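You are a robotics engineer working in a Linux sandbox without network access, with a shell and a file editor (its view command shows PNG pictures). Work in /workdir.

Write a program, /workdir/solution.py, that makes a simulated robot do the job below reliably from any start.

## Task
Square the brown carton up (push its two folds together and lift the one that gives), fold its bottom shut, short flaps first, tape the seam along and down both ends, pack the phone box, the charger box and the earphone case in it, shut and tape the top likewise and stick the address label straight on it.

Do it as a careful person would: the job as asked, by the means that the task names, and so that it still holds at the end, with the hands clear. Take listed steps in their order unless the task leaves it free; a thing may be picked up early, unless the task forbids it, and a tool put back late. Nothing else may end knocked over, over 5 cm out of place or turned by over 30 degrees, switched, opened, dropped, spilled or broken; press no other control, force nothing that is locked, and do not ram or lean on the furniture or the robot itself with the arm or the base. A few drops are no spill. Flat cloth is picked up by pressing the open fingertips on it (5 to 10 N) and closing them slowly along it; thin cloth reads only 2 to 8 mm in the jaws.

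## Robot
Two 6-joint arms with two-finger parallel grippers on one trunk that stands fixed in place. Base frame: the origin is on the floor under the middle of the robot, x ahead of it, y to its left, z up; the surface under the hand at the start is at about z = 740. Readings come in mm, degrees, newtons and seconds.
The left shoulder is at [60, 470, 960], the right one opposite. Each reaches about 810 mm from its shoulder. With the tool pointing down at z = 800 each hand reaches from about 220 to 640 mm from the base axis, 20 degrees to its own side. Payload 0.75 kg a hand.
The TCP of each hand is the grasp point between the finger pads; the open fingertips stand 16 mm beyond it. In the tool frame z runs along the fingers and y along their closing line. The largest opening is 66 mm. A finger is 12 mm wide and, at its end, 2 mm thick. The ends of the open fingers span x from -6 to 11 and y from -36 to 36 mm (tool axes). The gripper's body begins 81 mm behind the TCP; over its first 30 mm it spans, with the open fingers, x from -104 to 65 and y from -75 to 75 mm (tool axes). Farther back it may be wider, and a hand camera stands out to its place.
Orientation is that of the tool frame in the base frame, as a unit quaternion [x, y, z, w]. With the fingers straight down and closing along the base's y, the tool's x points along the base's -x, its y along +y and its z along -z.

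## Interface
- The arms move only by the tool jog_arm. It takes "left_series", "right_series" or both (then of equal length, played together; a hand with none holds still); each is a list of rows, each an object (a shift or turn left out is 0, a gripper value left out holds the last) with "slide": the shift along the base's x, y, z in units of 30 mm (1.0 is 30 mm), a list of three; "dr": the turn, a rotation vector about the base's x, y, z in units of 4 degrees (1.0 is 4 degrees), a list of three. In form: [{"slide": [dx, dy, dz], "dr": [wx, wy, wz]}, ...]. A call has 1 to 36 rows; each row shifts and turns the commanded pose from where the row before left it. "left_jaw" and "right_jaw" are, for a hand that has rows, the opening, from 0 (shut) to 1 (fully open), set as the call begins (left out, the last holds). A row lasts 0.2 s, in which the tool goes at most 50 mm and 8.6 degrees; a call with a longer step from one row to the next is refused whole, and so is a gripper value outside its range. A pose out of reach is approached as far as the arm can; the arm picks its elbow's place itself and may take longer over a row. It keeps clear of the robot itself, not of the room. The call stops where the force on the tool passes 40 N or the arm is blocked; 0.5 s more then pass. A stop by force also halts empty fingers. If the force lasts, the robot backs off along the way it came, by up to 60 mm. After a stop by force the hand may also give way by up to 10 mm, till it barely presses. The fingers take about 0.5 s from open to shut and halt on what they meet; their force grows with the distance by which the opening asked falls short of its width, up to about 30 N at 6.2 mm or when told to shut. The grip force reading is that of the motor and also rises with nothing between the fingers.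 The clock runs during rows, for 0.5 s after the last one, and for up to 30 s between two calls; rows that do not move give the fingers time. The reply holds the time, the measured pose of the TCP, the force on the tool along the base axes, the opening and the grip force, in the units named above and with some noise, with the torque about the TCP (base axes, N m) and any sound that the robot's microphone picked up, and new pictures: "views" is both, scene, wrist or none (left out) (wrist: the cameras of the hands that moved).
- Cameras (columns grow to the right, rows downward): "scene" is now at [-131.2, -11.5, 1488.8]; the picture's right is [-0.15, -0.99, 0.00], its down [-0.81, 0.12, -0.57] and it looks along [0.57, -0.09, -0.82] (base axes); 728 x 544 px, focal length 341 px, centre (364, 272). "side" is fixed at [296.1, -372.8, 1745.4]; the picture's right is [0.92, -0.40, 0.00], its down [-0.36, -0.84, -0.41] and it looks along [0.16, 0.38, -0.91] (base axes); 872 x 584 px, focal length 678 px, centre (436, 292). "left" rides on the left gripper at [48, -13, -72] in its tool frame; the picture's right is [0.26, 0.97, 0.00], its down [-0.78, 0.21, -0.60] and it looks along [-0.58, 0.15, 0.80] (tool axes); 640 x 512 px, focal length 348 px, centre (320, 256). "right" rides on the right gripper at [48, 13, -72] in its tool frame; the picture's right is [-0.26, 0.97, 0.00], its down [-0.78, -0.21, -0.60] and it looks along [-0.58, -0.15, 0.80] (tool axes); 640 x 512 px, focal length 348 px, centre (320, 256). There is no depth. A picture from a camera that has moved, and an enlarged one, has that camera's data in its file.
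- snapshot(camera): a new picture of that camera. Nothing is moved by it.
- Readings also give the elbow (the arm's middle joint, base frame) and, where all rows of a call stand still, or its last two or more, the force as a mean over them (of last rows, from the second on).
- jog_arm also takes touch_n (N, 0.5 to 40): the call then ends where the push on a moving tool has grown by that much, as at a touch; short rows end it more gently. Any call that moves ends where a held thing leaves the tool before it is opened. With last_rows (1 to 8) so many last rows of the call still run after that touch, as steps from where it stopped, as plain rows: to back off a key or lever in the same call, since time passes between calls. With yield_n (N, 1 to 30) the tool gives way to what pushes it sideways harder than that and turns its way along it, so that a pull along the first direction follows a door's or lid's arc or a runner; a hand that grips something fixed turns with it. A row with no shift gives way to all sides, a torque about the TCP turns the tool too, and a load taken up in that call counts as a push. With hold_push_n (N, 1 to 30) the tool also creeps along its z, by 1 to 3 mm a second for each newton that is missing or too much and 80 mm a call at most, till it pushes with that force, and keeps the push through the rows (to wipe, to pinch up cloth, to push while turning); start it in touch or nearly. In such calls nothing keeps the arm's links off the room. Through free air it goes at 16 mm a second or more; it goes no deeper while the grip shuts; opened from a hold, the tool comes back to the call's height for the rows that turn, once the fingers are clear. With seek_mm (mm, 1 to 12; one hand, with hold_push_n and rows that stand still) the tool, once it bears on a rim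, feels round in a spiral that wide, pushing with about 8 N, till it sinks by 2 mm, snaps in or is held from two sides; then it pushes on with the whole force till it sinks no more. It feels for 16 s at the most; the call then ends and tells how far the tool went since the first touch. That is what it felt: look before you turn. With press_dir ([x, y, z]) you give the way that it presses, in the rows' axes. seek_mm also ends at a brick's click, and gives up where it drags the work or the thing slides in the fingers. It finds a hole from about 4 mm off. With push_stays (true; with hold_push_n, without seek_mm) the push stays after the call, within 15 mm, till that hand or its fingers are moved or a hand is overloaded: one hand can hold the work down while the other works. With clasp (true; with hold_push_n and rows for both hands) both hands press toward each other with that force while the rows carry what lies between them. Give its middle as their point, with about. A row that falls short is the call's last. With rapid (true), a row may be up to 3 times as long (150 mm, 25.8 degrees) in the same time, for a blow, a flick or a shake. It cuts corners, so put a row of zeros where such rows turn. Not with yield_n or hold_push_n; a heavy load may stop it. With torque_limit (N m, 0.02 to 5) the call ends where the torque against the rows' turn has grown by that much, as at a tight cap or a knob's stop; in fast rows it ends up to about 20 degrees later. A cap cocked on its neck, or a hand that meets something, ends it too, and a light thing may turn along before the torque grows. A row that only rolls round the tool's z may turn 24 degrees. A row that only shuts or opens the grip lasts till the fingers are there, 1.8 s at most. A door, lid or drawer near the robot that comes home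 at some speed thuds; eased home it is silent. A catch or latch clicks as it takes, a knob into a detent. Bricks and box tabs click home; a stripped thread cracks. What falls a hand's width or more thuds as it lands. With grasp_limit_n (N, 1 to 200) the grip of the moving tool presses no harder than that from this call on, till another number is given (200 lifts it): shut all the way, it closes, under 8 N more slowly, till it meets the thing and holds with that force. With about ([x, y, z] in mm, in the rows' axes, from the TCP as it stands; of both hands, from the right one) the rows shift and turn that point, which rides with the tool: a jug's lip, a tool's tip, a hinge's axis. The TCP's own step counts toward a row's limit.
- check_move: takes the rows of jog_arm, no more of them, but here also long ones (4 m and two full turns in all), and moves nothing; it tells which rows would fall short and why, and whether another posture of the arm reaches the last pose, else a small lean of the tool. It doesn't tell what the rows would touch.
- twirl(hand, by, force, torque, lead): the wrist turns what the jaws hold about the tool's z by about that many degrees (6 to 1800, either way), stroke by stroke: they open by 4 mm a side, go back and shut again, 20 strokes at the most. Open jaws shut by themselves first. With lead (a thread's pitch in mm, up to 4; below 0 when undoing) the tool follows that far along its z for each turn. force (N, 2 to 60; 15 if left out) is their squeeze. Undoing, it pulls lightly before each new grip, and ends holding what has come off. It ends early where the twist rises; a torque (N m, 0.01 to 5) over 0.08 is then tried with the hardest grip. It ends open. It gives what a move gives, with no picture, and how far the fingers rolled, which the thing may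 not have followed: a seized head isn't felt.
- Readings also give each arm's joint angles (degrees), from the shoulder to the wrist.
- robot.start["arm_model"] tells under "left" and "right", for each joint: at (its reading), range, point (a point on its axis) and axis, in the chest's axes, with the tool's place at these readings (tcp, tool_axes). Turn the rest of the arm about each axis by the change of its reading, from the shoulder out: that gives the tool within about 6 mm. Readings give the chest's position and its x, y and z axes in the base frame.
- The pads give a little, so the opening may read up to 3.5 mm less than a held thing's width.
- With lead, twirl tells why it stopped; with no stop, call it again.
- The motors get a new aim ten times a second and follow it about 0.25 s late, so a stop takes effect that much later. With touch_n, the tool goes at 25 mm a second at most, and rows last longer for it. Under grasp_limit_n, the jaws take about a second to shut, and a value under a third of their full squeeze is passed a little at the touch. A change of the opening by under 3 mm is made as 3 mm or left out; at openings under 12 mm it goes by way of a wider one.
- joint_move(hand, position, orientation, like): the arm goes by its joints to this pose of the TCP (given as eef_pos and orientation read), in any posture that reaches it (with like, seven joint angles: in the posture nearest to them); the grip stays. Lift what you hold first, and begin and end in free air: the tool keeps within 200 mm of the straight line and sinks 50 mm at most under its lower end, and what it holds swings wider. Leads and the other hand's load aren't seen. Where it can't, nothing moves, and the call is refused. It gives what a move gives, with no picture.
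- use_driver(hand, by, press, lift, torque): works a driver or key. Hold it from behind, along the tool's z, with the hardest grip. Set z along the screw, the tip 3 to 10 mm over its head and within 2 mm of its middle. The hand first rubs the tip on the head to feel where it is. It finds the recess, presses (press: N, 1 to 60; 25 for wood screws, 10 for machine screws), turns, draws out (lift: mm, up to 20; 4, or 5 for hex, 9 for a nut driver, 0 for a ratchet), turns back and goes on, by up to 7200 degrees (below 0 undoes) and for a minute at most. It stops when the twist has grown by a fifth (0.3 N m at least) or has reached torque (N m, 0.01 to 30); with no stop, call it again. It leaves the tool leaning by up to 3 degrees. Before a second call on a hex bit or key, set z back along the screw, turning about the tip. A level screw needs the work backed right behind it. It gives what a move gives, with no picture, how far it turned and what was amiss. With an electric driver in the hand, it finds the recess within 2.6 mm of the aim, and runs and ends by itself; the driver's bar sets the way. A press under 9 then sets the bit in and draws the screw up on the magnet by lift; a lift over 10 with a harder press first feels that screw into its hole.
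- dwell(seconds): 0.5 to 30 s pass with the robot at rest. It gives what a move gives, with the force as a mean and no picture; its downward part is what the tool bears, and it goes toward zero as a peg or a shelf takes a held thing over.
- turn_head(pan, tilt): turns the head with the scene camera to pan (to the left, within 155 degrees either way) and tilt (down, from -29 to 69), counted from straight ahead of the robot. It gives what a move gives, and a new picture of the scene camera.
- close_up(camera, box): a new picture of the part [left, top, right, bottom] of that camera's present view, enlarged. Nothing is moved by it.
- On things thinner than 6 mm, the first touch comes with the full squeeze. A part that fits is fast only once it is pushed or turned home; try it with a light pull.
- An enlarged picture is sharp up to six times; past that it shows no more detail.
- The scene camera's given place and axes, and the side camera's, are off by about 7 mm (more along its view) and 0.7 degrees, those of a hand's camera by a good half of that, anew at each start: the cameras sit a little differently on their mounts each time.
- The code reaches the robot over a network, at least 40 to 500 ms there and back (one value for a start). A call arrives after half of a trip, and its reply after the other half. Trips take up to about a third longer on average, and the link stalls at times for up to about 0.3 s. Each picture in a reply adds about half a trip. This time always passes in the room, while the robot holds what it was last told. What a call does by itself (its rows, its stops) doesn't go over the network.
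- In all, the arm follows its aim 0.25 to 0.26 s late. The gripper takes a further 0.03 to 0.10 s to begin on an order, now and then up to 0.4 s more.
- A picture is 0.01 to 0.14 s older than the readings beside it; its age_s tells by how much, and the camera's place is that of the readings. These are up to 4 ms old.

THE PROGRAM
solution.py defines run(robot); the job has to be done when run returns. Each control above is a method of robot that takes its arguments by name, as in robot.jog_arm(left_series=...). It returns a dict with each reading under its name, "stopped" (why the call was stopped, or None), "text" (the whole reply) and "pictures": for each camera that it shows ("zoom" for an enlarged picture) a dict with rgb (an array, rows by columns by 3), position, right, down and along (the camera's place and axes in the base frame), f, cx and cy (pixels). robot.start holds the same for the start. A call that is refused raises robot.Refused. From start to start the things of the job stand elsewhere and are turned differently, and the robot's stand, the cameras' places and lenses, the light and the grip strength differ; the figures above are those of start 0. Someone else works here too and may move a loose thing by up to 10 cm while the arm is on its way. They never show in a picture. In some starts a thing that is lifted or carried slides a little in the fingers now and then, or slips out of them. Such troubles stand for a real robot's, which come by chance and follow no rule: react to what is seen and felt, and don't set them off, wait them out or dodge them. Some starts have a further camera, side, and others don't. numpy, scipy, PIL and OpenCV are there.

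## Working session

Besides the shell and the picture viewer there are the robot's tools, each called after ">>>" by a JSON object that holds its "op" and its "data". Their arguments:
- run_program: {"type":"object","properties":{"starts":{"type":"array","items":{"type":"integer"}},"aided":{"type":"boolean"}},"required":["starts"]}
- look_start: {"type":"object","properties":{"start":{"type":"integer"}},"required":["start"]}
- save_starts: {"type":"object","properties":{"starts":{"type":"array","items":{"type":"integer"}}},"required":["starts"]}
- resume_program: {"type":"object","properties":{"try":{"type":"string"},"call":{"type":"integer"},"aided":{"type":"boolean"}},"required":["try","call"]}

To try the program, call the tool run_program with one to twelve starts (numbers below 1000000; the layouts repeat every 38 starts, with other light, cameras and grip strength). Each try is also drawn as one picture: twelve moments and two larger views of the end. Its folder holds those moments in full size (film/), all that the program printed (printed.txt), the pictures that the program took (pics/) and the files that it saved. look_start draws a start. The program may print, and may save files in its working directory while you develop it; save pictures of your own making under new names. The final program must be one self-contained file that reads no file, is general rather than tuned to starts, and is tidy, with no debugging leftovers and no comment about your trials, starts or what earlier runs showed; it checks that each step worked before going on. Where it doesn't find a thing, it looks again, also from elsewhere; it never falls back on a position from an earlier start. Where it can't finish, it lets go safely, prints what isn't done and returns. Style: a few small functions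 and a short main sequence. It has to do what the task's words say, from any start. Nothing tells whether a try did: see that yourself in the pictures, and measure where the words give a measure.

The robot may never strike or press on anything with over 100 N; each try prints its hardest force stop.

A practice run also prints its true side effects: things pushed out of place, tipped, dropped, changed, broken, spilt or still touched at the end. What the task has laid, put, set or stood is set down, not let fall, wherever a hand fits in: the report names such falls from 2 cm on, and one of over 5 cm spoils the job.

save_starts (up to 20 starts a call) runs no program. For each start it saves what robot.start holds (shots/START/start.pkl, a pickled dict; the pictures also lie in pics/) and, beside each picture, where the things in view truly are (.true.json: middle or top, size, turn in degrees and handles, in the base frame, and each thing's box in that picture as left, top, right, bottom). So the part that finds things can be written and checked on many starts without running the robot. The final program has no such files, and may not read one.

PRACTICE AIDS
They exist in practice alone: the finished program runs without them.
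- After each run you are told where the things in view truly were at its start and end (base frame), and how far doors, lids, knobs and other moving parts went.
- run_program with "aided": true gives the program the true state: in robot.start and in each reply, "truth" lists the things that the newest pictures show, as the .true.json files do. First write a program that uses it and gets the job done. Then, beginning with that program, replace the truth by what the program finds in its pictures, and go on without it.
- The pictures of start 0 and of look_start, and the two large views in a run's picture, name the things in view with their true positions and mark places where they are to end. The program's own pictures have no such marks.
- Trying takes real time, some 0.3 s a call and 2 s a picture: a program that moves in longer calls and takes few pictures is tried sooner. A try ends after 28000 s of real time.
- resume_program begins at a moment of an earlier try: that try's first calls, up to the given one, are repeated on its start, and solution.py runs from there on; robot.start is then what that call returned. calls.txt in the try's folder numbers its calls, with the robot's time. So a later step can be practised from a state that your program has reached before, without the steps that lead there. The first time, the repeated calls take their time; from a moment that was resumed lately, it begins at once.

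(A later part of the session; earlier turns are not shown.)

```bash
cd /workdir; cat src/core.py
```

```text
"""Squares a flat carton up, tapes its bottom, packs it, tapes its top and labels it."""
import math
from collections import namedtuple
from contextlib import suppress
from functools import cache, cached_property, lru_cache, partial
from itertools import combinations, islice, product

import cv2
import numpy as np
from scipy.spatial.transform import Rotation

X, Y, Z = np.eye(3)
ZERO = np.zeros(3)
TABLE = 740.0


class Trouble(Exception):
    """A step did not work out."""


class Dropped(Trouble):
    """What a hand held has slipped out of it."""


# ---------------------------------------------------------------- geometry

# A place, an orientation, and the force that the hand is to exert there.
Pose = namedtuple('Pose', 'p R force', defaults=(ZERO,))
# A block on the table: the middle of its base, the way of its length, and its length, width and height.
Thing = namedtuple('Thing', 'centre along size')


def vec(*values):
    return np.array(values, float)


def norm(v):
    return math.hypot(*v)


def cross(a, b):
    return vec(a[1] * b[2] - a[2] * b[1], a[2] * b[0] - a[0] * b[2], a[0] * b[1] - a[1] * b[0])


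def unit(v):
    return np.asarray(v, float) / norm(v)


def sin(degrees):
    return math.sin(math.radians(degrees))


def cos(degrees):
    return math.cos(math.radians(degrees))


def wrap(degrees, period=360):
    return (degrees + period / 2) % period - period / 2


def level(yaw):
    """The horizontal direction with this yaw."""
    return vec(cos(yaw), sin(yaw), 0)


def compass(count):
    """Horizontal directions all round."""
    angles = (np.arange(count) + 0.5) * 2 * math.pi / count
    return np.c_[np.cos(angles), np.sin(angles), 0 * angles]


def yaw_of(v):
    return math.degrees(math.atan2(v[1], v[0]))


def at_height(p, z):
    return vec(p[0], p[1], z)


def rotation(degrees):
    return cv2.Rodrigues(np.radians(degrees))[0]


def turn(axis, degrees):
    return rotation(unit(axis) * degrees)


def turn_between(a, b):
    """Rotation vector in degrees that takes orientation a to b."""
    return np.degrees(Rotation.from_matrix(b @ a.T).as_rotvec())


def frame(z, x=None, y=None):
    """The orientation with this z axis whose x or y axis is nearest to the one given."""
    z = unit(z)
    x = unit(cross(cross(z, x) if y is None else y, z))
    return np.c_[x, cross(z, x), z]


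def blend(a, b, s):
    return Pose(a.p + s * (b.p - a.p), rotation(turn_between(a.R, b.R) * s) @ a.R, a.force + s * (b.force - a.force))


def shifted(pose, shift, force=ZERO):
    return Pose(pose.p + shift, pose.R, force)


def distances(points, thing):
    """How far points are from a thing."""
    local = (points - thing.centre) @ np.c_[thing.along, cross(Z, thing.along), Z]
    beyond = np.c_[np.abs(local[:, :2]) - np.divide(thing.size[:2], 2), local[:, 2] - thing.size[2]]
    return np.linalg.norm(np.maximum(beyond, 0), axis=1) + np.minimum(beyond.max(1), 0)


# ---------------------------------------------------------------- arms

SHOULDER = vec(60, -470, 960)       # of the right arm; the left one is its mirror image
UPPER_ARM, FOREARM, HAND, ELBOW_SET = 305.9, 300.0, 200.0, 11.31
JOINT_LOW = vec(-173, -102, 28, -176, 4, -176)      # the wrist is never taken through its stretched posture
JOINT_HIGH = vec(173, 68, 176, 176, 124, 176)
STIFFNESS = vec(1.5, 3.8, 3.4, 0.9, 1.8, 0.17) * 1000       # N mm per degree
FRICTION = vec(0.1, 0.62, 0.45, 0.2, 0.26, 0.2)             # degrees by which a moving joint trails
SAG = 7.6                                                   # N of its own weight that the arm does not make up for
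FINGERTIPS = Pose(vec(0, 0, 16), np.eye(3))
# The hand as groups of balls (x, y, z in the tool frame, and radius): rail and wrist, camera, bracket; and one shut finger.
HAND_PARTS = [np.array([(x, y, -85, 16) for x in (-7, 7) for y in (-62, -31, 0, 31, 62)] + [(0, 0, -122, 28), (0, 0, -160, 36), (0, 0, -200, 34)]),
              np.array([(54, 0, -82, 22), (25, 0, -95, 14)]), np.array([(-90, -10, -117, 24), (-90, 10, -117, 24), (-45, 0, -112, 24)])]
FINGER_BALLS = np.array([(x * (0.35 * back + 1), 0.34 * back, 16 - back, 3 + back / 25) for back in (2, 20, 40, 64) for x in (-1, 0, 1)])


class Arm:
    """Kinematics of one arm, and the aims that make its soft joints follow a path and press as asked.

    Poses are those of the working frame: the fingertips, or the part of a held thing that does the work.
    """

    def __init__(self, name):
        self.name = name
        self.side = 1 if name == 'left' else -1
        self.mirror = np.diag([1.0, -self.side, 1.0])
        self.camera = Camera(name, self)
        self.work, self.load, self.cargo = FINGERTIPS, 0.0, []
        self.force = ZERO
        self.offsets = np.zeros(6)      # true joint angles less their readings
        self.way = np.zeros(6)
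        self.leads = np.array([-FRICTION, FRICTION])
        self.joints = self.goal = self.aim = self.width = None

    def tcp(self, q):
        upper, fore = 90 - q[1] - ELBOW_SET, 90 - q[1] - q[2]
        wrist = (level(q[0]) * (UPPER_ARM * cos(upper) + FOREARM * cos(fore))
                 + Z * (UPPER_ARM * sin(upper) + FOREARM * sin(fore)))
        T = rotation(Z * q[0]) @ rotation(Y * -fore) @ rotation(X * q[3]) @ rotation(Y * q[4]) @ rotation(X * q[5])
        R = np.c_[-T[:, 2], T[:, 1], T[:, 0]]
        return Pose(self.mirror @ (SHOULDER + wrist + HAND * R[:, 2]), self.mirror @ R @ self.mirror)

    def pose_at(self, q):
        p, R, _ = self.tcp(q)
        return Pose(p + R @ self.work.p, R @ self.work.R)

    @property
    def pose(self):
        """Where the working frame is."""
        return self.pose_at(self.joints)

    @property
    def target(self):
        """Where the working frame was last sent."""
        return self.pose_at(self.goal)._replace(force=self.force)

    @property
    def busy(self):
        """Whether the hand holds something, or holds it down."""
        return bool(self.load) or self.force.any()

    def hold(self, pose, weight, cargo):
        """Makes the frame of a held thing, which is at this pose, the working frame; cargo is its balls in that frame."""
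        p, R, _ = self.tcp(self.joints)
        self.work, self.load, self.cargo = Pose(R.T @ (pose.p - p), R.T @ pose.R), weight, cargo

    def holding_at(self, pose):
        """The working frame's pose when the fingertips are at this one."""
        return Pose(pose.p + pose.R @ (self.work.p - FINGERTIPS.p), pose.R @ self.work.R)

    def release(self):
        self.work, self.load, self.cargo = FINGERTIPS, 0.0, []

    def posture(self, pose):
        """The joint angles that put the working frame at this pose; None if there are none."""
        R = pose.R @ self.work.R.T
        wrist = self.mirror @ (pose.p - R @ self.work.p - HAND * R[:, 2]) - SHOULDER
        span, out = norm(wrist), norm(wrist[:2])
        if not 60 < span < UPPER_ARM + FOREARM:
            return None
        upper = math.atan2(wrist[2], out) + math.acos((UPPER_ARM ** 2 + span ** 2 - FOREARM ** 2) / (2 * UPPER_ARM * span))
        fore = math.degrees(math.atan2(wrist[2] - UPPER_ARM * math.sin(upper), out - UPPER_ARM * math.cos(upper)))
        q1, q2 = yaw_of(wrist), 90 - math.degrees(upper) - ELBOW_SET
        R = self.mirror @ R @ self.mirror
        T = rotation(Y * fore) @ rotation(Z * -q1) @ np.c_[R[:, 2], R[:, 1], -R[:, 0]]
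        q = vec(q1, q2, 90 - fore - q2, yaw_of((-T[2, 0], T[1, 0])), math.degrees(math.acos(np.clip(T[0, 0], -1, 1))),
                yaw_of((T[0, 2], T[0, 1])))
        return q if np.all(q - self.offsets > JOINT_LOW) and np.all(q - self.offsets < JOINT_HIGH) else None

    def solve(self, pose, near=None):
        q = self.posture(pose)
        if q is None or near is not None and np.abs(q - near).max() > 50:
            raise Trouble(f'the {self.name} hand cannot reach {np.round(pose.p)}')
        return q

    def reaches(self, pose):
        """Whether the arm gets there with its elbow well bent and its wrist off its limits."""
        q = self.posture(pose)
        return q is not None and q[2] > 48 and q[4] > 13 and np.abs(q[[3, 5]]).max() < 162

    def homeward(self, point):
        """The horizontal direction from a point to the shoulder."""
        return unit(at_height(self.mirror @ SHOULDER - point, 0))

    def raised(self, pose, height):
        """A pose this far above another, tipped toward the shoulder if it can't be reached otherwise."""
        axis = cross(Z, self.homeward(pose.p))
        poses = [Pose(pose.p + height * Z, turn(axis, lean) @ pose.R) for lean in range(0, 45, 4)]
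        return next(filter(self.reaches, poses), poses[0])

    def hand_balls(self, pose, opening):
        """The groups of balls (middles, radii) that make up the hand at this pose, with its fingers that far apart."""
        fingers = [(FINGER_BALLS + (0, opening / 2, 0, 0)) * (1, side, 1, 1) for side in (-1, 1)]
        return [(pose.p + (part[:, :3] - self.work.p) @ self.work.R @ pose.R.T, part[:, 3]) for part in HAND_PARTS + fingers]

    def clearance(self, pose, things, opening):
        """The least room between things and the hand with what it holds."""
        cargo = [([pose.p + pose.R @ middle], [radius]) for middle, radius in self.cargo]
        middles, radii = map(np.concatenate, zip(*self.hand_balls(pose, opening), *cargo))
        return min([(distances(middles, thing) - radii).min() for thing in things], default=math.inf)

    def limbs(self):
        """The arm as it stands, in groups of balls whose hulls hold it."""
        q, hand = self.joints, self.hand_balls(self.pose, self.width)
        elbow = self.mirror @ (SHOULDER + UPPER_ARM * (level(q[0]) * sin(q[1] + ELBOW_SET) + Z * cos(q[1] + ELBOW_SET)))
        return [(middles, radii + 3) for middles, radii in hand] + [(np.array([hand[0][0][-1], elbow]), vec(38, 55)),
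                                                                   (np.array([elbow, self.mirror @ SHOULDER]), vec(55, 55))]

    def levers(self, q, point):
        """Shift in mm, per radian of each joint, of a point fixed in the tool frame."""
        places = [self.tcp(q + 0.01 * step) for step in np.vstack([np.zeros(6), np.eye(6)])]
        places = np.array([p + R @ point for p, R, _ in places])
        return (places[1:] - places[0]) / math.radians(0.01)

    def lead_to(self, q, force):
        """The aim for the next row: ahead of q by what friction, weight and the wanted force take up."""
        step = q - self.goal
        self.way = np.clip(self.way + step / 0.08, -1, 1)
        self.goal, self.force = q, force
        torque = self.levers(q, vec(0, 0, -0.7 * HAND))[:, 2] * SAG
        if self.load or force.any():
            torque += self.levers(q, self.work.p) @ force + self.levers(q, self.work.p / 2)[:, 2] * self.load
        return self.tcp(q - self.offsets + (self.leads * [1 - self.way, 1 + self.way]).sum(0) / 2 + torque / STIFFNESS)

    def learn(self):
        """Takes from what the joints are off by, in free air, how far ahead their aims have to be."""
        error = self.goal - self.joints
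        self.leads = self.leads + error * np.array([self.way < -0.5, self.way > 0.5])
        self.leads = np.clip(self.leads, -3 * FRICTION - 0.5, 3 * FRICTION + 0.5)
        self.way = np.where(np.abs(error) > 0.1, np.sign(error), self.way)

    def set_offsets(self, offsets):
        self.joints, self.goal = self.joints + offsets - self.offsets, self.goal + offsets - self.offsets
        self.offsets = offsets

    def lag(self):
        """How far the working frame is short of where it was sent."""
        return self.target.p - self.pose.p


def row_count(a, b, mm, degrees):
    return max(1, math.ceil(max(norm(b.p - a.p) / mm, norm(turn_between(a.R, b.R)) / degrees,
                                norm(b.force - a.force) / 3) - 1e-6))


class Rig:
    """The robot, with moves along poses for one arm or both."""

    def __init__(self, robot):
        self.robot = robot
        self.left, self.right = self.arms = Arm('left'), Arm('right')
        self.head = Camera('scene')
        self.heard = []
        self.scene = Scene()
        self.read(robot.start)
        for arm in self.arms:
            self.restart(arm)
            arm.aim = Pose(arm.aim.p + 8 * Z, frame(-Z, y=Y))

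    def read(self, reply):
        for arm in self.arms:
            if arm.name + '_width' in reply:
                arm.joints = np.delete(vec(*reply[arm.name + '_joint angles']), 2) + arm.offsets
                arm.width = reply[arm.name + '_width']
        for line in reply['text'].split('\n'):
            if line.startswith('heard:'):
                self.heard += line[6:].replace(',', ' ').split()
        return reply

    def call(self, control, **arguments):
        try:
            return self.read(getattr(self.robot, control)(**arguments))
        except self.robot.Refused as refusal:
            raise Trouble(f'{control} was refused: {refusal}')

    @staticmethod
    def restart(arm):
        """After a stop the controller goes on from where the arm is."""
        arm.goal, arm.aim, arm.force = arm.joints, arm.tcp(arm.joints - arm.offsets), ZERO
        arm.way = np.zeros(6)

    def move(self, paths, speed=25, jaws=None, rest=0, **options):
        """Takes the arms along their paths, {arm: pose or poses}, in step; speed is in mm a row."""
        paths = {arm: [path] if isinstance(path, Pose) else list(path) for arm, path in paths.items()}
        here = {arm: arm.target for arm in paths}
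        tracks = {arm: [(arm.goal, arm.force)] for arm in paths}
        for i in range(max(map(len, paths.values()))):
            there = {arm: path[min(i, len(path) - 1)] for arm, path in paths.items()}
            rows = max(row_count(here[arm], there[arm], speed, min(6, 2 + speed / 5)) for arm in paths)
            for arm, track in tracks.items():
                for row in range(1, rows + 1):
                    pose = blend(here[arm], there[arm], row / rows)
                    track.append((arm.solve(pose, near=track[-1][0]), pose.force))
            here = there
        self.play({arm: track[1:] + track[-1:] * rest for arm, track in tracks.items()}, jaws, **options)

    def route(self, arm, pose, opening):
        """Joint angles, a row apart, on the lowest way to a pose that keeps the hand off the obstacles."""
        def room(q):
            return arm.clearance(arm.pose_at(q), obstacles, opening)

        end, obstacles, routes = arm.solve(pose), self.scene.obstacles(), []
        for height in (0, 40, 80, 130, 190):
            try:
                stops = [arm.goal] + [arm.solve(arm.raised(arm.pose_at(q), height)) for q in (arm.goal, end) if height] + [end]
            except Trouble:
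                break
            route = [a + (b - a) * s for a, b in zip(stops, stops[1:])
                     for s in np.linspace(0, 1, 2 + int(np.abs((b - a) / vec(4, 4, 4, 7, 7, 8)).max()))[1:]]
            routes.append((min(map(room, route)), route))
            if routes[-1][0] > min(25, room(arm.goal) - 2, room(end) - 2):
                break
        return max(routes, key=lambda route: route[0])[1]

    def swing(self, poses, jaws=None):
        """Takes the arms through free air to their poses, {arm: pose}."""
        routes = {arm: self.route(arm, pose, max(arm.width, (jaws or {}).get(arm, 0))) for arm, pose in poses.items()}
        rows = max(map(len, routes.values()))
        self.play({arm: [(route[min(row, len(route) - 1)], ZERO) for row in range(rows)] for arm, route in routes.items()}, jaws)

    def play(self, tracks, jaws=None, **options):
        """Sends rows that lead the arms through their tracks of (joint angles, force)."""
        series = {arm: [] for arm in tracks}
        for steps in zip(*tracks.values()):
            aims = {arm: arm.lead_to(*step) for arm, step in zip(tracks, steps)}
            parts = max(row_count(arm.aim, aim, 48, 8.3) for arm, aim in aims.items())
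            for arm, aim in aims.items():
                series[arm] += parts * [{'slide': list((aim.p - arm.aim.p) / 30 / parts),
                                         'dr': list(turn_between(arm.aim.R, aim.R) / 4 / parts)}]
                arm.aim = aim
        options.update({arm.name + '_jaw': float(np.clip(mm / 66, 0, 1)) for arm, mm in (jaws or {}).items()})
        for first in range(0, max(map(len, series.values())), 36):
            reply = self.call('jog_arm', **{arm.name + '_series': rows[first:first + 36]
                                            for arm, rows in series.items()}, **options)
            emptied = [arm for arm in self.arms if arm.load and arm.width < 10]
            if reply['stopped'] or emptied or 'out of reach' in reply['text']:
                for arm in self.arms if reply['stopped'] else tracks:
                    self.restart(arm)
                if emptied or 'left the tool' in (reply['stopped'] or ''):
                    for arm in self.arms:
                        arm.release()
                    raise Dropped('something slipped out of a hand')
                raise Trouble(reply['stopped'] or 'an arm was in its own way or the other one\'s')

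    def settle(self, *arms, within=1.5):
        """Corrects what the arms, in free air, are off by."""
        for _ in range(3):
            off = [arm for arm in arms if norm(arm.lag()) > within]
            if not off:
                break
            for arm in off:
                arm.learn()
            self.play({arm: [(arm.goal, arm.force)] for arm in off})

    def reach(self, paths, **options):
        self.move(paths, **options)
        self.settle(*paths)

    def feel(self, ways, most=30):
        """Edges the arms on the way they came, {arm: direction}, until each is held up; tells whether all were."""
        trails = {arm: [arm.pose.p @ way] for arm, way in ways.items()}
        for _ in range(int(most / 3)):
            self.move({arm: shifted(arm.target, 3 * ways[arm], arm.force) for arm in trails})
            for arm, trail in list(trails.items()):
                trail.append(arm.pose.p @ ways[arm])
                if len(trail) > 2 and trail[-1] - trail[-3] < 2.2:
                    del trails[arm]
            if not trails:
                return True
        return False

    def grip(self, arm, opening, **options):
        """Sets the opening in mm and gives the fingers time."""
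        self.play({arm: [(arm.goal, arm.force)] * 4}, {arm: opening}, **options)

    def retire(self, *arms):
        """Takes the hands that are not busy up and aside, out of the head's view of the table."""
        homes = {arm: Pose(vec(280, 520 * arm.side, 1060), frame(-Z, x=-X)) for arm in arms or self.arms if not arm.busy}
        away = {arm: home for arm, home in homes.items() if norm(arm.target.p - home.p) > 5}
        if away:
            self.swing(away)

    def wait(self, seconds):
        parts = math.ceil(seconds / 30)
        for _ in range(parts):
            self.call('dwell', seconds=seconds / parts)


def leaning(toward, lean, x=None, y=None):
    """Fingers down, with the hand tipped toward this horizontal direction."""
    return frame(-Z * cos(lean) - toward * sin(lean), x=x, y=y)
```

```bash
cd /workdir; cat src/sight.py src/find.py
```

```text
# ---------------------------------------------------------------- cameras

# The right hand's camera in its tool frame, and a block round one finger.
HAND_CAMERA = Pose(vec(48, 13, -72), frame(vec(-0.58, -0.15, 0.8), x=vec(-0.26, 0.97, 0)))
FINGER = np.array([(x * way, y, z) for way in (1, -1) for x, y, z in
                   ((8, -2, 18), (8, 5, 18), (16, 14, -8), (26, 42, -45), (26, -2, -45), (26, -2, -75), (26, 42, -75))], float)
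DIRECTIONS = np.arange(0, 180, 15)
# A picture with the camera that took it, the readings of the camera's arm, and the limbs of the others.
Shot = namedtuple('Shot', 'camera picture joints width limbs')


class Camera:
    """The head's camera or a hand's, and by how much it is off from where it is said to be."""

    def __init__(self, name, arm=None):
        self.name, self.arm = name, arm
        self.spread = vec(4, 4, 4, 0.4, 0.4, 0.4, 1.5, 0.5, 0.5, 3, 3, 3) if arm else vec(10, 10, 10, 0.7, 0.7, 0.7)
        self.errors = 0 * self.spread       # shift and turn on the mount, then the offsets of the arm's joints
        self.whole = None

    def shot(self, rig, picture):
        readings = (self.arm.joints - self.arm.offsets, self.arm.width) if self.arm else (None, None)
        return Shot(self, picture, *readings, [limb for arm in rig.arms if arm is not self.arm for limb in arm.limbs()])

    def pose(self, shot, errors):
        """Where the camera truly was for a shot."""
        p, R = vec(*shot.picture['position']), frame(shot.picture['along'], x=shot.picture['right'])
        if not self.arm:
            return Pose(p + errors[:3], rotation(errors[3:]) @ R)
        read, true = self.arm.tcp(shot.joints), self.arm.tcp(shot.joints + errors[6:])
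        return Pose(true.p + true.R @ (read.R.T @ (p - read.p) + errors[:3]), true.R @ rotation(errors[3:6]) @ read.R.T @ R)

    def aiming(self, place, point, roll=0.0):
        """The fingertips' pose that has this hand's camera at place, looking at point."""
        mirror = self.arm.mirror
        mount = mirror @ HAND_CAMERA.R @ np.diag([mirror[1, 1], 1, 1])
        R = frame(point - place, y=Z) @ turn(Z, roll) @ mount.T
        return Pose(place + R @ (FINGERTIPS.p - mirror @ HAND_CAMERA.p), R)


class View:
    """A picture, placed in the room."""

    def __init__(self, shot):
        self.shot, self.rgb, self.f = shot, shot.picture['rgb'], shot.picture['f']
        self.centre = vec(shot.picture['cx'], shot.picture['cy']) - 0.5
        self.p, self.R, _ = shot.camera.pose(shot, shot.camera.errors)
        self.blurred = {}

    def without(self, thing):
        """The same view, with what a thing covers left out."""
        corners = np.array(list(product((-0.5, 0.5), (-0.5, 0.5), (0, 1)))) * thing.size
        corners = thing.centre + corners @ np.array([thing.along, cross(Z, thing.along), Z])
        return View(self.shot._replace(limbs=self.shot.limbs + [(corners, np.ones(8))]))

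    def pixels(self, points):
        local = (points - self.p) @ self.R
        return local[..., :2] / np.maximum(local[..., 2:], 1) * self.f + self.centre

    def rays(self, pixels):
        """Unit directions, in the camera's axes, through these pixels."""
        rays = np.c_[(pixels - self.centre) / self.f, np.ones(len(pixels))]
        return rays / np.linalg.norm(rays, axis=1, keepdims=True)

    @cached_property
    def free(self):
        """Where the robot is not in the picture."""
        free, arm = np.ones(self.rgb.shape[:2], np.uint8), self.shot.camera.arm
        hulls = [(middles + compass(10)[:, None] @ frame(middles[0] - self.p, x=self.R[:, 0]).T * radii[:, None]).reshape(-1, 3)
                 for middles, radii in self.shot.limbs]
        for side in (1, -1) if arm else ():
            p, R, _ = arm.tcp(self.shot.joints + arm.offsets)
            hulls.append(p + ((FINGER + Y * self.shot.width / 2) * (1, side, 1)) @ R.T)
        for corners in hulls:
            if ((corners - self.p) @ self.R[:, 2]).mean() > 0:
                cv2.fillConvexPoly(free, cv2.convexHull(np.int32(np.clip(self.pixels(corners), -2e4, 2e4))), 0)
        return free

    @cached_property
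    def features(self):
        """Rays through marked spots, and what these spots look like."""
        grey = np.log(cv2.cvtColor(self.rgb, cv2.COLOR_RGB2GRAY) + np.float32(12))
        even = np.uint8(np.clip(128 + 110 * (grey - cv2.GaussianBlur(grey, (0, 0), 25)), 0, 255))
        spots, looks = cv2.SIFT_create(1200, contrastThreshold=0.02, enable_precise_upscale=True,
                                       ).detectAndCompute(even, cv2.erode(self.free, np.ones((9, 9))))
        if len(spots) < 10:
            return np.zeros((0, 3)), np.zeros((0, 128))
        return self.rays(np.array([spot.pt for spot in spots])), np.sqrt(looks / looks.sum(1, keepdims=True))

    @cached_property
    def ridges(self):
        """For each of the directions, how clearly an edge runs that way through each pixel: from 0 to 1."""
        image = cv2.GaussianBlur(np.float32(self.rgb), (0, 0), 0.9)
        dx, dy = cv2.Sobel(image, -1, 1, 0), cv2.Sobel(image, -1, 0, 1)
        slopes = (cv2.filter2D(dy * cos(angle) - dx * sin(angle), -1, streak(angle, 5)) for angle in DIRECTIONS)
        strengths = np.array([cv2.transform(slope * slope, np.ones((1, 3))) for slope in slopes])
        usual = np.exp(cv2.GaussianBlur(np.log(strengths.mean(0) + 4), (0, 0), 14))
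        crests = [strength >= cv2.dilate(strength, np.uint8(streak(angle + 90, 1) > 0.1)) for strength, angle in zip(strengths, DIRECTIONS)]
        return (crests & (strengths > 0.6 * strengths.max(0))) * self.free * strengths / (strengths + 7 * usual)

    def nearness(self, reach):
        """The ridges, spread over about this many pixels, less what is found by chance."""
        reach = max(1, round(reach))
        if reach not in self.blurred:
            disc = cv2.getStructuringElement(cv2.MORPH_ELLIPSE, (reach // 2 * 2 + 1,) * 2)
            maps = [cv2.GaussianBlur(cv2.dilate(cv2.blur(ridge, (3, 3)) * 3 if reach > 2 else ridge, disc), (0, 0), reach / 2.5) for ridge in self.ridges]
            self.blurred[reach] = np.pad([near - cv2.blur(near, (8 * reach + 1,) * 2) for near in maps], ((0, 0), (1, 1), (1, 1))).astype(np.float16)
        return self.blurred[reach]

    def trace(self, points, ways):
        """The pixels of points on edges, and the unit directions in which these edges run there."""
        pixels = self.pixels(points)
        ways = self.pixels(points + ways) - pixels
        return pixels, ways / (np.linalg.norm(ways, axis=-1, keepdims=True) + 1e-9)

    def sample(self, maps, pixels, ways):
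        """The values of a padded stack of maps, one for each direction."""
        which = np.rint(np.arctan2(ways[..., 1], ways[..., 0]) / math.pi * len(DIRECTIONS)).astype(int) % len(DIRECTIONS)
        column, row = (np.clip(pixels[..., i] + 1.5, 0, maps.shape[2 - i] - 1).astype(int) for i in (0, 1))
        return maps[which, row, column].astype(np.float32)

    def shows(self, points):
        pixels = np.rint(np.clip(self.pixels(points), -1, self.rgb.shape[1::-1])).astype(int) + 1
        return np.pad(self.free, 1)[pixels[..., 1], pixels[..., 0]] > 0


def streak(angle, reach):
    """A kernel that averages along a line."""
    x, y = np.meshgrid(*[np.arange(-reach, reach + 1)] * 2)
    kernel = np.maximum(0, 1 - np.abs(y * cos(angle) - x * sin(angle))) * (np.hypot(x, y) < reach + 0.5)
    return np.float32(kernel / kernel.sum())


def look(rig, camera):
    """All that a camera sees."""
    camera.whole = camera.shot(rig, rig.call('snapshot', camera=camera.name)['pictures'][camera.name])
    return View(camera.whole)


def look_at(rig, camera, point, radius):
    """What a camera sees within about this radius of a point, enlarged."""
    whole = View(camera.whole) if camera.whole and not camera.arm else look(rig, camera)
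    size = vec(*whole.rgb.shape[1::-1])
    half = np.clip(radius * whole.f / norm(point - whole.p) / size[0], 1 / 12, 1 / 2) * size
    if half[0] > 0.4 * size[0] and camera.arm:
        return whole
    middle = np.clip(whole.pixels(point), half, size - half)
    box = [int(round(value)) for value in (*(middle - half), *(middle + half))]
    return View(camera.shot(rig, rig.call('close_up', camera=camera.name, box=box)['pictures']['zoom']))


# ---------------------------------------------------------------- calibration

def matches(a, b):
    """Pairs of rays with which two views see the same spots."""
    (rays_a, looks_a), (rays_b, looks_b) = a.features, b.features
    if not len(rays_a) or not len(rays_b) or norm(a.p - b.p) < 20:
        return np.zeros((0, 6))
    alike = looks_a @ looks_b.T
    partner, (second, best) = alike.argmax(1), np.partition(alike, -2, axis=1)[:, -2:].T
    sure = (alike.argmax(0)[partner] == np.arange(len(partner))) & (1 - best < 0.64 * (1 - second))
    pairs = np.c_[rays_a[sure], rays_b[partner[sure]]]
    pairs = pairs[np.abs(miss(b.p - a.p, pairs[:, :3] @ a.R.T, pairs[:, 3:] @ b.R.T)) < 12]
    if len(pairs) < 14:
        return pairs[:0]
    agree = cv2.findEssentialMat(pairs[:, :2] / pairs[:, 2:3], pairs[:, 3:5] / pairs[:, 5:], np.eye(3), cv2.RANSAC, 0.999, 0.003)[1]
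    agree = np.zeros(len(pairs), bool) if agree is None else agree.ravel() > 0
    return pairs[agree] if agree.sum() > max(12, 0.4 * len(pairs)) else pairs[:0]


def miss(baseline, rays_a, rays_b):
    """By how many degrees pairs of rays from two places fail to meet."""
    scale = np.sqrt((np.cross(baseline, rays_a) ** 2 + np.cross(baseline, rays_b) ** 2).sum(-1) + 1e-6)
    return np.degrees((baseline * np.cross(rays_a, rays_b)).sum(-1) / scale)


def fit(residuals, start, spread, scales):
    """Robust least squares, less tolerant with each scale, for values that lie within about spread of start.

    Gives the values, and how uncertain they still are.
    """
    values = start
    for scale in scales:
        now = residuals(values)
        slopes = np.array([residuals(values + step) - now for step in np.diag(spread * 1e-3)]) * 1e3
        weighted = slopes / (1 + (now / scale) ** 2) ** 2 / scale ** 2
        covariance = np.linalg.inv(weighted @ slopes.T + np.eye(len(start)))
        values = values - spread * (covariance @ (weighted @ now + (values - start) / spread))
    return values, spread * np.sqrt(np.diag(covariance))


def fit_cameras(cameras, views):
    """Finds the errors of cameras and joints that make the views agree; tells how uncertain the wrists still are, in degrees."""
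    found = [(i, j, matches(views[i], views[j])[:120]) for i, j in combinations(range(len(views)), 2)]
    first, second = np.repeat([(i, j) for i, j, _ in found], [len(pairs) for _, _, pairs in found], axis=0).T
    pairs = np.vstack([pairs for _, _, pairs in found])
    spread = np.concatenate([camera.spread for camera in cameras])

    def errors_in(values):
        return dict(zip(cameras, np.split(values, np.cumsum([len(camera.spread) for camera in cameras]))))

    def misses(values):
        errors = errors_in(values)
        poses = [view.shot.camera.pose(view.shot, errors[view.shot.camera]) for view in views]
        p, R = np.array([pose.p for pose in poses]), np.array([pose.R for pose in poses])
        return miss(p[second] - p[first], np.einsum('nij,nj->ni', R[first], pairs[:, :3]), np.einsum('nij,nj->ni', R[second], pairs[:, 3:]))

    values, doubt = fit(misses, 0 * spread, spread, (5, 4, 2, 1, 0.5, 0.3, 0.2, 0.15, 0.15))
    for camera, errors in errors_in(values).items():
        camera.errors = errors
        if camera.arm:
            camera.arm.set_offsets(errors[6:])
    return max(doubts[9:11].max() for camera, doubts in errors_in(doubt).items() if camera.arm)


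def calibration_poses(arm):
    """Varied poses, high over the table, from which a hand's camera sees the printed things at the back."""
    draw = np.random.default_rng(0).uniform
    while True:
        place = vec(draw(250, 520), 140 * arm.side - 110 + draw(-190, 190), draw(940, 1120))
        point = vec(draw(520, 700), 110 * arm.side - 70 + draw(-200, 200), 800)
        pose = arm.camera.aiming(place, point, draw(-150, 150))
        q = arm.posture(pose)
        if (q is not None and q[2] > 55 and q[4] > 22 and np.abs(q[[3, 5]]).max() < 135 and pose.p[0] < 520
                and arm.clearance(pose, [Thing(TABLE * Z, X, (2000, 2000, 100))], 66) > 45):
            yield pose


def calibrate(rig):
    """Learns from pictures how far the joints' readings and the cameras' places are off."""
    rig.retire()
    rig.head.whole = rig.head.shot(rig, rig.call('turn_head', pan=-11, tilt=52)['pictures']['scene'])
    views = [look_at(rig, rig.head, point, 290) for point in (vec(680, -260, 830), vec(640, 200, 810), vec(420, 60, TABLE))]
    poses = {arm: calibration_poses(arm) for arm in rig.arms}
    for count in (10, 8):
        for arm in rig.arms:
            for pose in sorted(islice(poses[arm], count), key=lambda pose: arm.solve(pose)[5]):
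                rig.swing({arm: pose})
                views.append(look(rig, arm.camera))
            rig.retire(arm)
        doubt = fit_cameras([rig.head, rig.left.camera, rig.right.camera], views)
        if doubt < 0.15:
            return
    raise Trouble('the cameras show too little to calibrate the arms')


def views_of(rig, point, radius):
    """Ever more views of a place: the head's with the free hands out of the way, a wider one, then these hands' own, too."""
    rig.retire()
    yield [look_at(rig, rig.head, point, radius)]
    views = [look_at(rig, rig.head, point, 1.3 * radius)]
    yield views
    for arm in sorted((arm for arm in rig.arms if not arm.busy), key=lambda arm: -arm.side * point[1]):
        place = point + arm.homeward(point) * max(170, norm(arm.mirror @ SHOULDER - point) - 470)
        rig.swing({arm: arm.camera.aiming(at_height(place, 1120), point)}, jaws={arm: 66})
        views = views + [look(rig, arm.camera)]
        rig.retire(arm)
        yield from (views, views[-1:])
# ---------------------------------------------------------------- finding things by their edges

# Points on the edges of something, the ways these edges run, and the blocks (middle, axes, half sizes) that can hide them.
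# A model makes such a shape from some values, the first of them x, y and yaw, and from the place of the eye.
Shape = namedtuple('Shape', 'points ways blocks')
# A model's values, and how well its edges then agree with the pictures.
Match = namedtuple('Match', 'values score')


@cache
def block_edges(size, spacing):
    points, ways = [], []
    for axis, length in enumerate(size):
        count = round(length / spacing)
        for corner in {(a * size[axis - 2] / 2, b * size[axis - 1] / 2) for a in (-1, 1) for b in (-1, 1)}:
            points += [np.roll((length * ((i + 0.5) / count - 0.5), *corner), axis) for i in range(count)]
            ways += count * [np.eye(3)[axis]]
    return np.array(points), np.array(ways)


def block(middle, size, axes=np.eye(3), spacing=8):
    points, ways = block_edges(size, spacing)
    return Shape(middle + points @ axes.T, ways @ axes.T, [(middle, axes, np.divide(size, 2))])


def ring(middle, radius, count):
    return Shape(middle + compass(count) * radius, np.cross(Z, compass(count)), [])


def drum(middle, radius, width, eye, count):
    """The near face of a cylinder about z, the half of its far rim that shows, and its sides."""
    near, facing = Z * math.copysign(width / 2, eye[2] - middle[2]), turn(Z, yaw_of(eye - middle) - 90)
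    rim = compass(count)[:count // 2] @ facing.T
    sides = [middle + facing[:, 0] * radius * side + near * part for side in (-1, 1) for part in np.linspace(-0.8, 0.8, 6)]
    return joined(ring(middle + near, radius, count), Shape(middle - near + rim * radius, np.cross(Z, rim), []), Shape(sides, 12 * [Z], []))


def pebble(middle, size, eye):
    """The outline of a block with well rounded edges."""
    reach = compass(90) @ frame(middle - eye, x=vec(1, 0.1, 0)).T * np.divide(size, 2)
    rim = np.cbrt(reach) / (np.abs(reach) ** (4 / 3)).sum(1, keepdims=True) ** 0.25 * np.divide(size, 2)
    run = np.cumsum(np.linalg.norm(rim - np.roll(rim, 1, axis=0), axis=1))
    points = np.array([np.interp(np.linspace(0, run[-1], 41), run, column, period=run[-1]) for column in rim.T]).T
    return Shape(middle + (points[1:] + points[:-1]) / 2, np.diff(points, axis=0), [])


def joined(*shapes):
    return Shape(np.vstack([shape.points for shape in shapes]), np.vstack([shape.ways for shape in shapes]),
                 [solid for shape in shapes for solid in shape.blocks])


def placed(shape, p, R):
    return Shape(p + shape.points @ R.T, shape.ways @ R.T, [(p + R @ middle, R @ axes, half) for middle, axes, half in shape.blocks])


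def on_table(make):
    """The model of a thing that stands on the table; make gives its shape from the eye's place and the further values."""
    def model(values, eye):
        p, R = vec(*values[:2], TABLE), turn(Z, values[2])
        return placed(make((eye - p) @ R, *values[3:]), p, R)
    return model


def in_sight(view, shape):
    """Which points of a shape none of its own blocks hides."""
    clear = np.ones(len(shape.points), bool)
    for middle, axes, half in shape.blocks:
        starts, ends = (shape.points - middle) @ axes, (view.p - middle) @ axes
        crossings = (np.multiply.outer((-1, 1), np.maximum(half - 0.3, 0))[:, None] - starts) / (ends - starts + 1e-9)
        enter, leave = crossings.min(0).max(1), crossings.max(0).min(1)
        clear &= (leave <= np.maximum(enter, 0)) | (enter > 1)
    return np.flatnonzero(clear)


def agreement(views, model, values, tolerance, shifts=ZERO[None], most=1000):
    """How well the edges of a model, moved by each of the shifts, lie on those in the views."""
    total, count = 0.0, 0
    for view in views:
        shape = model(values, view.p)
        chosen = in_sight(view, shape)
        chosen = chosen[::1 + len(chosen) // most]
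        near = view.nearness(tolerance * view.f / 100 / math.ceil(norm(shape.points.mean(0) - view.p) / 100))
        points = shape.points[chosen] + shifts[:, None]
        total += view.sample(near, *view.trace(points, shape.ways[chosen])).sum(1)
        count += 0.3 * len(chosen) + 0.7 * view.shows(points).sum(1)
    return total / count


def scan(views, model, guess, reach, swing, step, keep=1):
    """The best few places, within reach in x and y and swing in yaw of a guess, on a grid with this step in mm."""
    shifts = np.array([(x, y, 0) for x in steps(reach[0], step) for y in steps(reach[1], step)])
    radius = np.linalg.norm(model(guess, views[0].p).points[:, :2] - guess[:2], axis=1).max()
    moves = [np.pad(vec(0, 0, yaw), (0, len(guess) - 3)) for yaw in steps(swing, math.degrees(1.3 * step / radius))]
    scores = np.array([agreement(views, model, guess + move, step, shifts, 100 if len(shifts) > 200 else 300) for move in moves])
    best = []
    for _ in range(keep):
        i, j = np.unravel_index(scores.argmax(), scores.shape)
        best.append(guess + moves[i] + np.pad(shifts[j], (0, len(guess) - 3)))
        scores[max(0, i - 2):i + 3, np.linalg.norm(shifts - shifts[j], axis=1) < 2.5 * step] = -1
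    return best


def evidence(view, shape):
    """How much of a shape's edges a view bears out, less how much it does not; edges that coincide there count once."""
    chosen = np.intersect1d(in_sight(view, shape), np.flatnonzero(view.shows(shape.points)))
    scale = view.f / norm(shape.points.mean(0) - view.p)
    pixels, ways = map(np.float32, view.trace(shape.points[chosen], shape.ways[chosen]))
    along, across = (axes @ pixels.T - (axes * pixels).sum(1)[:, None] for axes in (ways, ways[:, ::-1] * np.float32((1, -1))))
    overlap = np.exp(-np.minimum((along ** 2 / 64 + across ** 2 / 16) / scale ** 2 + 4 - 4 * (ways @ ways.T) ** 2, 20)).sum(1)
    return ((view.sample(view.nearness(4 * scale), pixels, ways) - 0.27) / overlap).sum()


def tune(views, model, values, index, options):
    """The values with one of them changed to the option that suits the views best; in doubt, it stays about as it is."""
    def merit(option):
        return sum(evidence(view, model(option, view.p)) for view in views) + 2 * math.exp(-((option - values)[index] / 14) ** 2)

    return max((np.where(np.arange(len(values)) == index, option, values) for option in options), key=merit)


def steps(reach, step):
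    return np.linspace(-reach, reach, 2 * math.ceil(reach / step) + 1)


def refine(views, model, values, spread, reaches=(4, 2.5, 1.5)):
    """Draws the edges of a model onto the nearest clear ones, within these reaches in mm."""
    for reach in reaches:
        pulls = []
        for view in views:
            shape = model(values, view.p)
            chosen = in_sight(view, shape)
            scale = view.f / norm(shape.points.mean(0) - view.p)
            pixels, ways = view.trace(shape.points[chosen], shape.ways[chosen])
            normals, offsets = ways[:, ::-1] * (-1, 1), steps(max(2, 1.5 * reach * scale), 0.5)
            clarity = view.sample(view.nearness(1), pixels + normals * offsets[:, None, None], ways)
            nearest = (clarity * np.exp(-(offsets[:, None] / offsets[-1]) ** 2)).argmax(0)
            weights = np.maximum(clarity[nearest, np.arange(len(chosen))], 0) * min(1, 1 / scale)
            pulls.append((view, chosen, pixels + normals * offsets[nearest, None], normals * weights[:, None]))

        def residuals(values):
            return np.concatenate([((view.pixels(model(values, view.p).points[chosen]) - goals) * normals).sum(1)
                                   for view, chosen, goals, normals in pulls])

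        values = fit(residuals, values, spread, (reach / 2, reach / 4))[0]
    return Match(values, np.mean([agreement(views, model, values, tolerance) for tolerance in (2, 5)]))


def locate(views, model, guesses, reach, swing, step=6, keep=2, spread=vec(10, 10, 5)):
    """The best match of a model within reach and swing of some guesses."""
    found = [values for guess in guesses for values in scan(views, model, guess, reach, swing, step, keep)]
    found = [scan(views, model, values, (step, step), min(swing, 5), 3)[0] for values in found]
    return max((refine(views, model, values, spread) for values in found), key=lambda match: match.score)


def plan_of(view, tint, x, y, height=0.0):
    """A weighted sum of log red, green and blue, on a level grid."""
    points = np.dstack(np.meshgrid(x, y, [TABLE + height], indexing='ij'))
    shade = np.log(view.rgb + np.float32(12)) @ np.float32(tint)
    return cv2.remap(shade, np.float32(view.pixels(points)), None, cv2.INTER_LINEAR, None, cv2.BORDER_REPLICATE)


def contrasts(view, kind, middle, reach):
    """The places within reach of a middle, and by how much the colour of this kind of thing stands out at each."""
    x, y = (middle[i] + steps(reach[i] + 60, 4) for i in (0, 1))
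    plan = plan_of(view, kind.tint, x, y, kind.height)
    contrast = cv2.GaussianBlur(plan, (0, 0), kind.radius / 8) - cv2.GaussianBlur(plan, (0, 0), kind.radius / 3)
    return np.dstack(np.meshgrid(x, y, indexing='ij'))[12:-12, 12:-12], contrast[12:-12, 12:-12]


def search(views, kind, guess, reach, swing):
    """The best match in outline and colour of a kind of thing, among the places that either points to."""
    def match_near(place):
        values, score = locate(views, kind.model, [vec(*place[:2], guess[2])], (45, 45), swing, 5)
        return Match(values, score * np.clip(max(contrasts(view, kind, values, (8, 8))[1].max() for view in views) / 0.12, 0, 1))

    places, contrast = contrasts(views[0], kind, guess, reach)
    peaks = contrast >= cv2.dilate(contrast, np.ones((15, 15)))
    places = [*places[peaks][np.argsort(-contrast[peaks])[:3]], *scan(views, kind.model, guess, reach, swing, 8, 3)]
    return max(map(match_near, places), key=lambda match: match.score)


# ---------------------------------------------------------------- what the things look like

LONG, SHORT, WALL, FLAP, CARD = 220.0, 150.0, 96.0, 76.0, 3.3      # inner sizes of the carton, and its thickness
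SIZES = {'phone box': (140, 58, 34), 'charger box': (75, 50, 34), 'earphone case': (58, 46, 24), 'label': (114, 76, 75)}
# The gun's frame: the origin in the roller, x from the handle to the roller, y to the blade's side.
GUN_HANDLE, GUN_HUB, GUN_HEIGHT = vec(-235, 32.6, 0), vec(-105.2, 59.7, 0), 29.0
UPRIGHT, SHUT = (0, 0, 0, 0), (90, 90, 90, 90)


def tube(skew, upper=UPRIGHT, lower=UPRIGHT):
    """The carton about its middle, skew degrees off square, with its flaps folded in by these angles from side x on."""
    a, b, parts = X * LONG / 2, level(90 + skew) * SHORT / 2, []
    for side, (middle, half) in enumerate(((a, b), (b, -a), (-a, -b), (-b, a))):
        along, outward, length, hinge = unit(half), cross(unit(half), Z), (SHORT, LONG)[side % 2], WALL / 2 - (3.7, 0)[side % 2]
        middle = middle + outward * CARD / 2
        parts.append(block(middle, (length, CARD, 2 * hinge), np.c_[along, outward, Z], 10))
        for up, angle in ((Z, upper[side]), (-Z, lower[side])):
            way = up * cos(angle) - outward * sin(angle)
            parts.append(block(middle + up * hinge + way * FLAP / 2, (length - 5, CARD, FLAP), np.c_[along, cross(way, along), way], 10))
    return joined(*parts)


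@lru_cache
def lying_tube(opening):
    """The carton on a long wall, its left fold toward x, with the middle of its upper wall over the origin."""
    return placed(tube(90 - opening), vec(SHORT / 2 * cos(opening), 0, CARD + SHORT / 2 * sin(opening)), np.c_[X, Z, -Y])


def gun_shape(eye):
    face = ring(GUN_HUB + 24 * Z, 38, 36) if eye[2] > 0 else block(vec(-100, 43, -27), (160, 58, 0))
    return joined(drum(GUN_HUB, 54, 48, eye, 48), face, drum(ZERO, 12, 52, eye, 16), block(GUN_HANDLE + 5 * X, (125, 22, 26), spacing=6))


def lying_gun(point, x, y, yaw, upturned=0):
    """The pose of the gun on the table, with this point of it at x, y."""
    R = turn(Z, yaw) @ (turn(X, 180) @ turn(Y, 4) if round(upturned) else np.eye(3))
    return Pose(vec(x, y, TABLE + GUN_HEIGHT) - at_height(R @ point, (R @ GUN_HUB)[2]), R)


def gun_at(pose, eye):
    return placed(gun_shape((eye - pose.p) @ pose.R), pose.p, pose.R)


# A model, and the thing's most telling patch: weights of log red, green and blue that mark it, its height and its radius.
Kind = namedtuple('Kind', 'model tint height radius')
KINDS = {
    'phone box': Kind(on_table(lambda eye: block(17 * Z, SIZES['phone box'], spacing=6)), (-0.2, 0.4, 0.6), 28, 45),
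    'charger box': Kind(on_table(lambda eye: block(17 * Z, SIZES['charger box'], spacing=4)), (1, -0.5, -0.3), 12, 28),
    'earphone case': Kind(on_table(lambda eye: pebble(12 * Z, (59, 46.5, 26), eye)), (-0.7, 1, -0.3), 14, 24),
    'label': Kind(on_table(lambda eye: block(75 * Z, (114, 76, 0), spacing=5)), (0.3, 0.3, 0.4), 75, 38),
    'tape gun': Kind(lambda values, eye: gun_at(lying_gun(GUN_HUB, *values), eye), (-1, 0, 1), 54, 30),
}
HANDLE = Kind(on_table(lambda eye: block(25 * Z, (125, 22, 26), spacing=5)), (-1, 0, 1), 30, 16)
LYING = on_table(lambda eye, opening=2: lying_tube(opening))
BOTTOM_UP = on_table(lambda eye, skew, *flaps: placed(tube(skew, flaps), Z * (FLAP + WALL / 2), np.eye(3)))
TOP_UP = on_table(lambda eye, skew, *flaps: placed(tube(skew, flaps, SHUT), Z * (CARD / 2 + WALL / 2), np.eye(3)))


def bare_wood(view):
    """The x at which the table begins, and the y at which the mat does."""
    x, y = np.arange(200, 400, 4), np.arange(130, 330, 4)
    edge = x[np.diff(np.percentile(plan_of(view, (1, 0, -1), x, np.arange(-400, 150, 8)), 35, axis=1)).argmax()] + 14
    return edge, y[np.diff(np.median(plan_of(view, (-1, 0, 1), edge + np.arange(20, 260, 6), y), axis=0)).argmax()] + 2
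```

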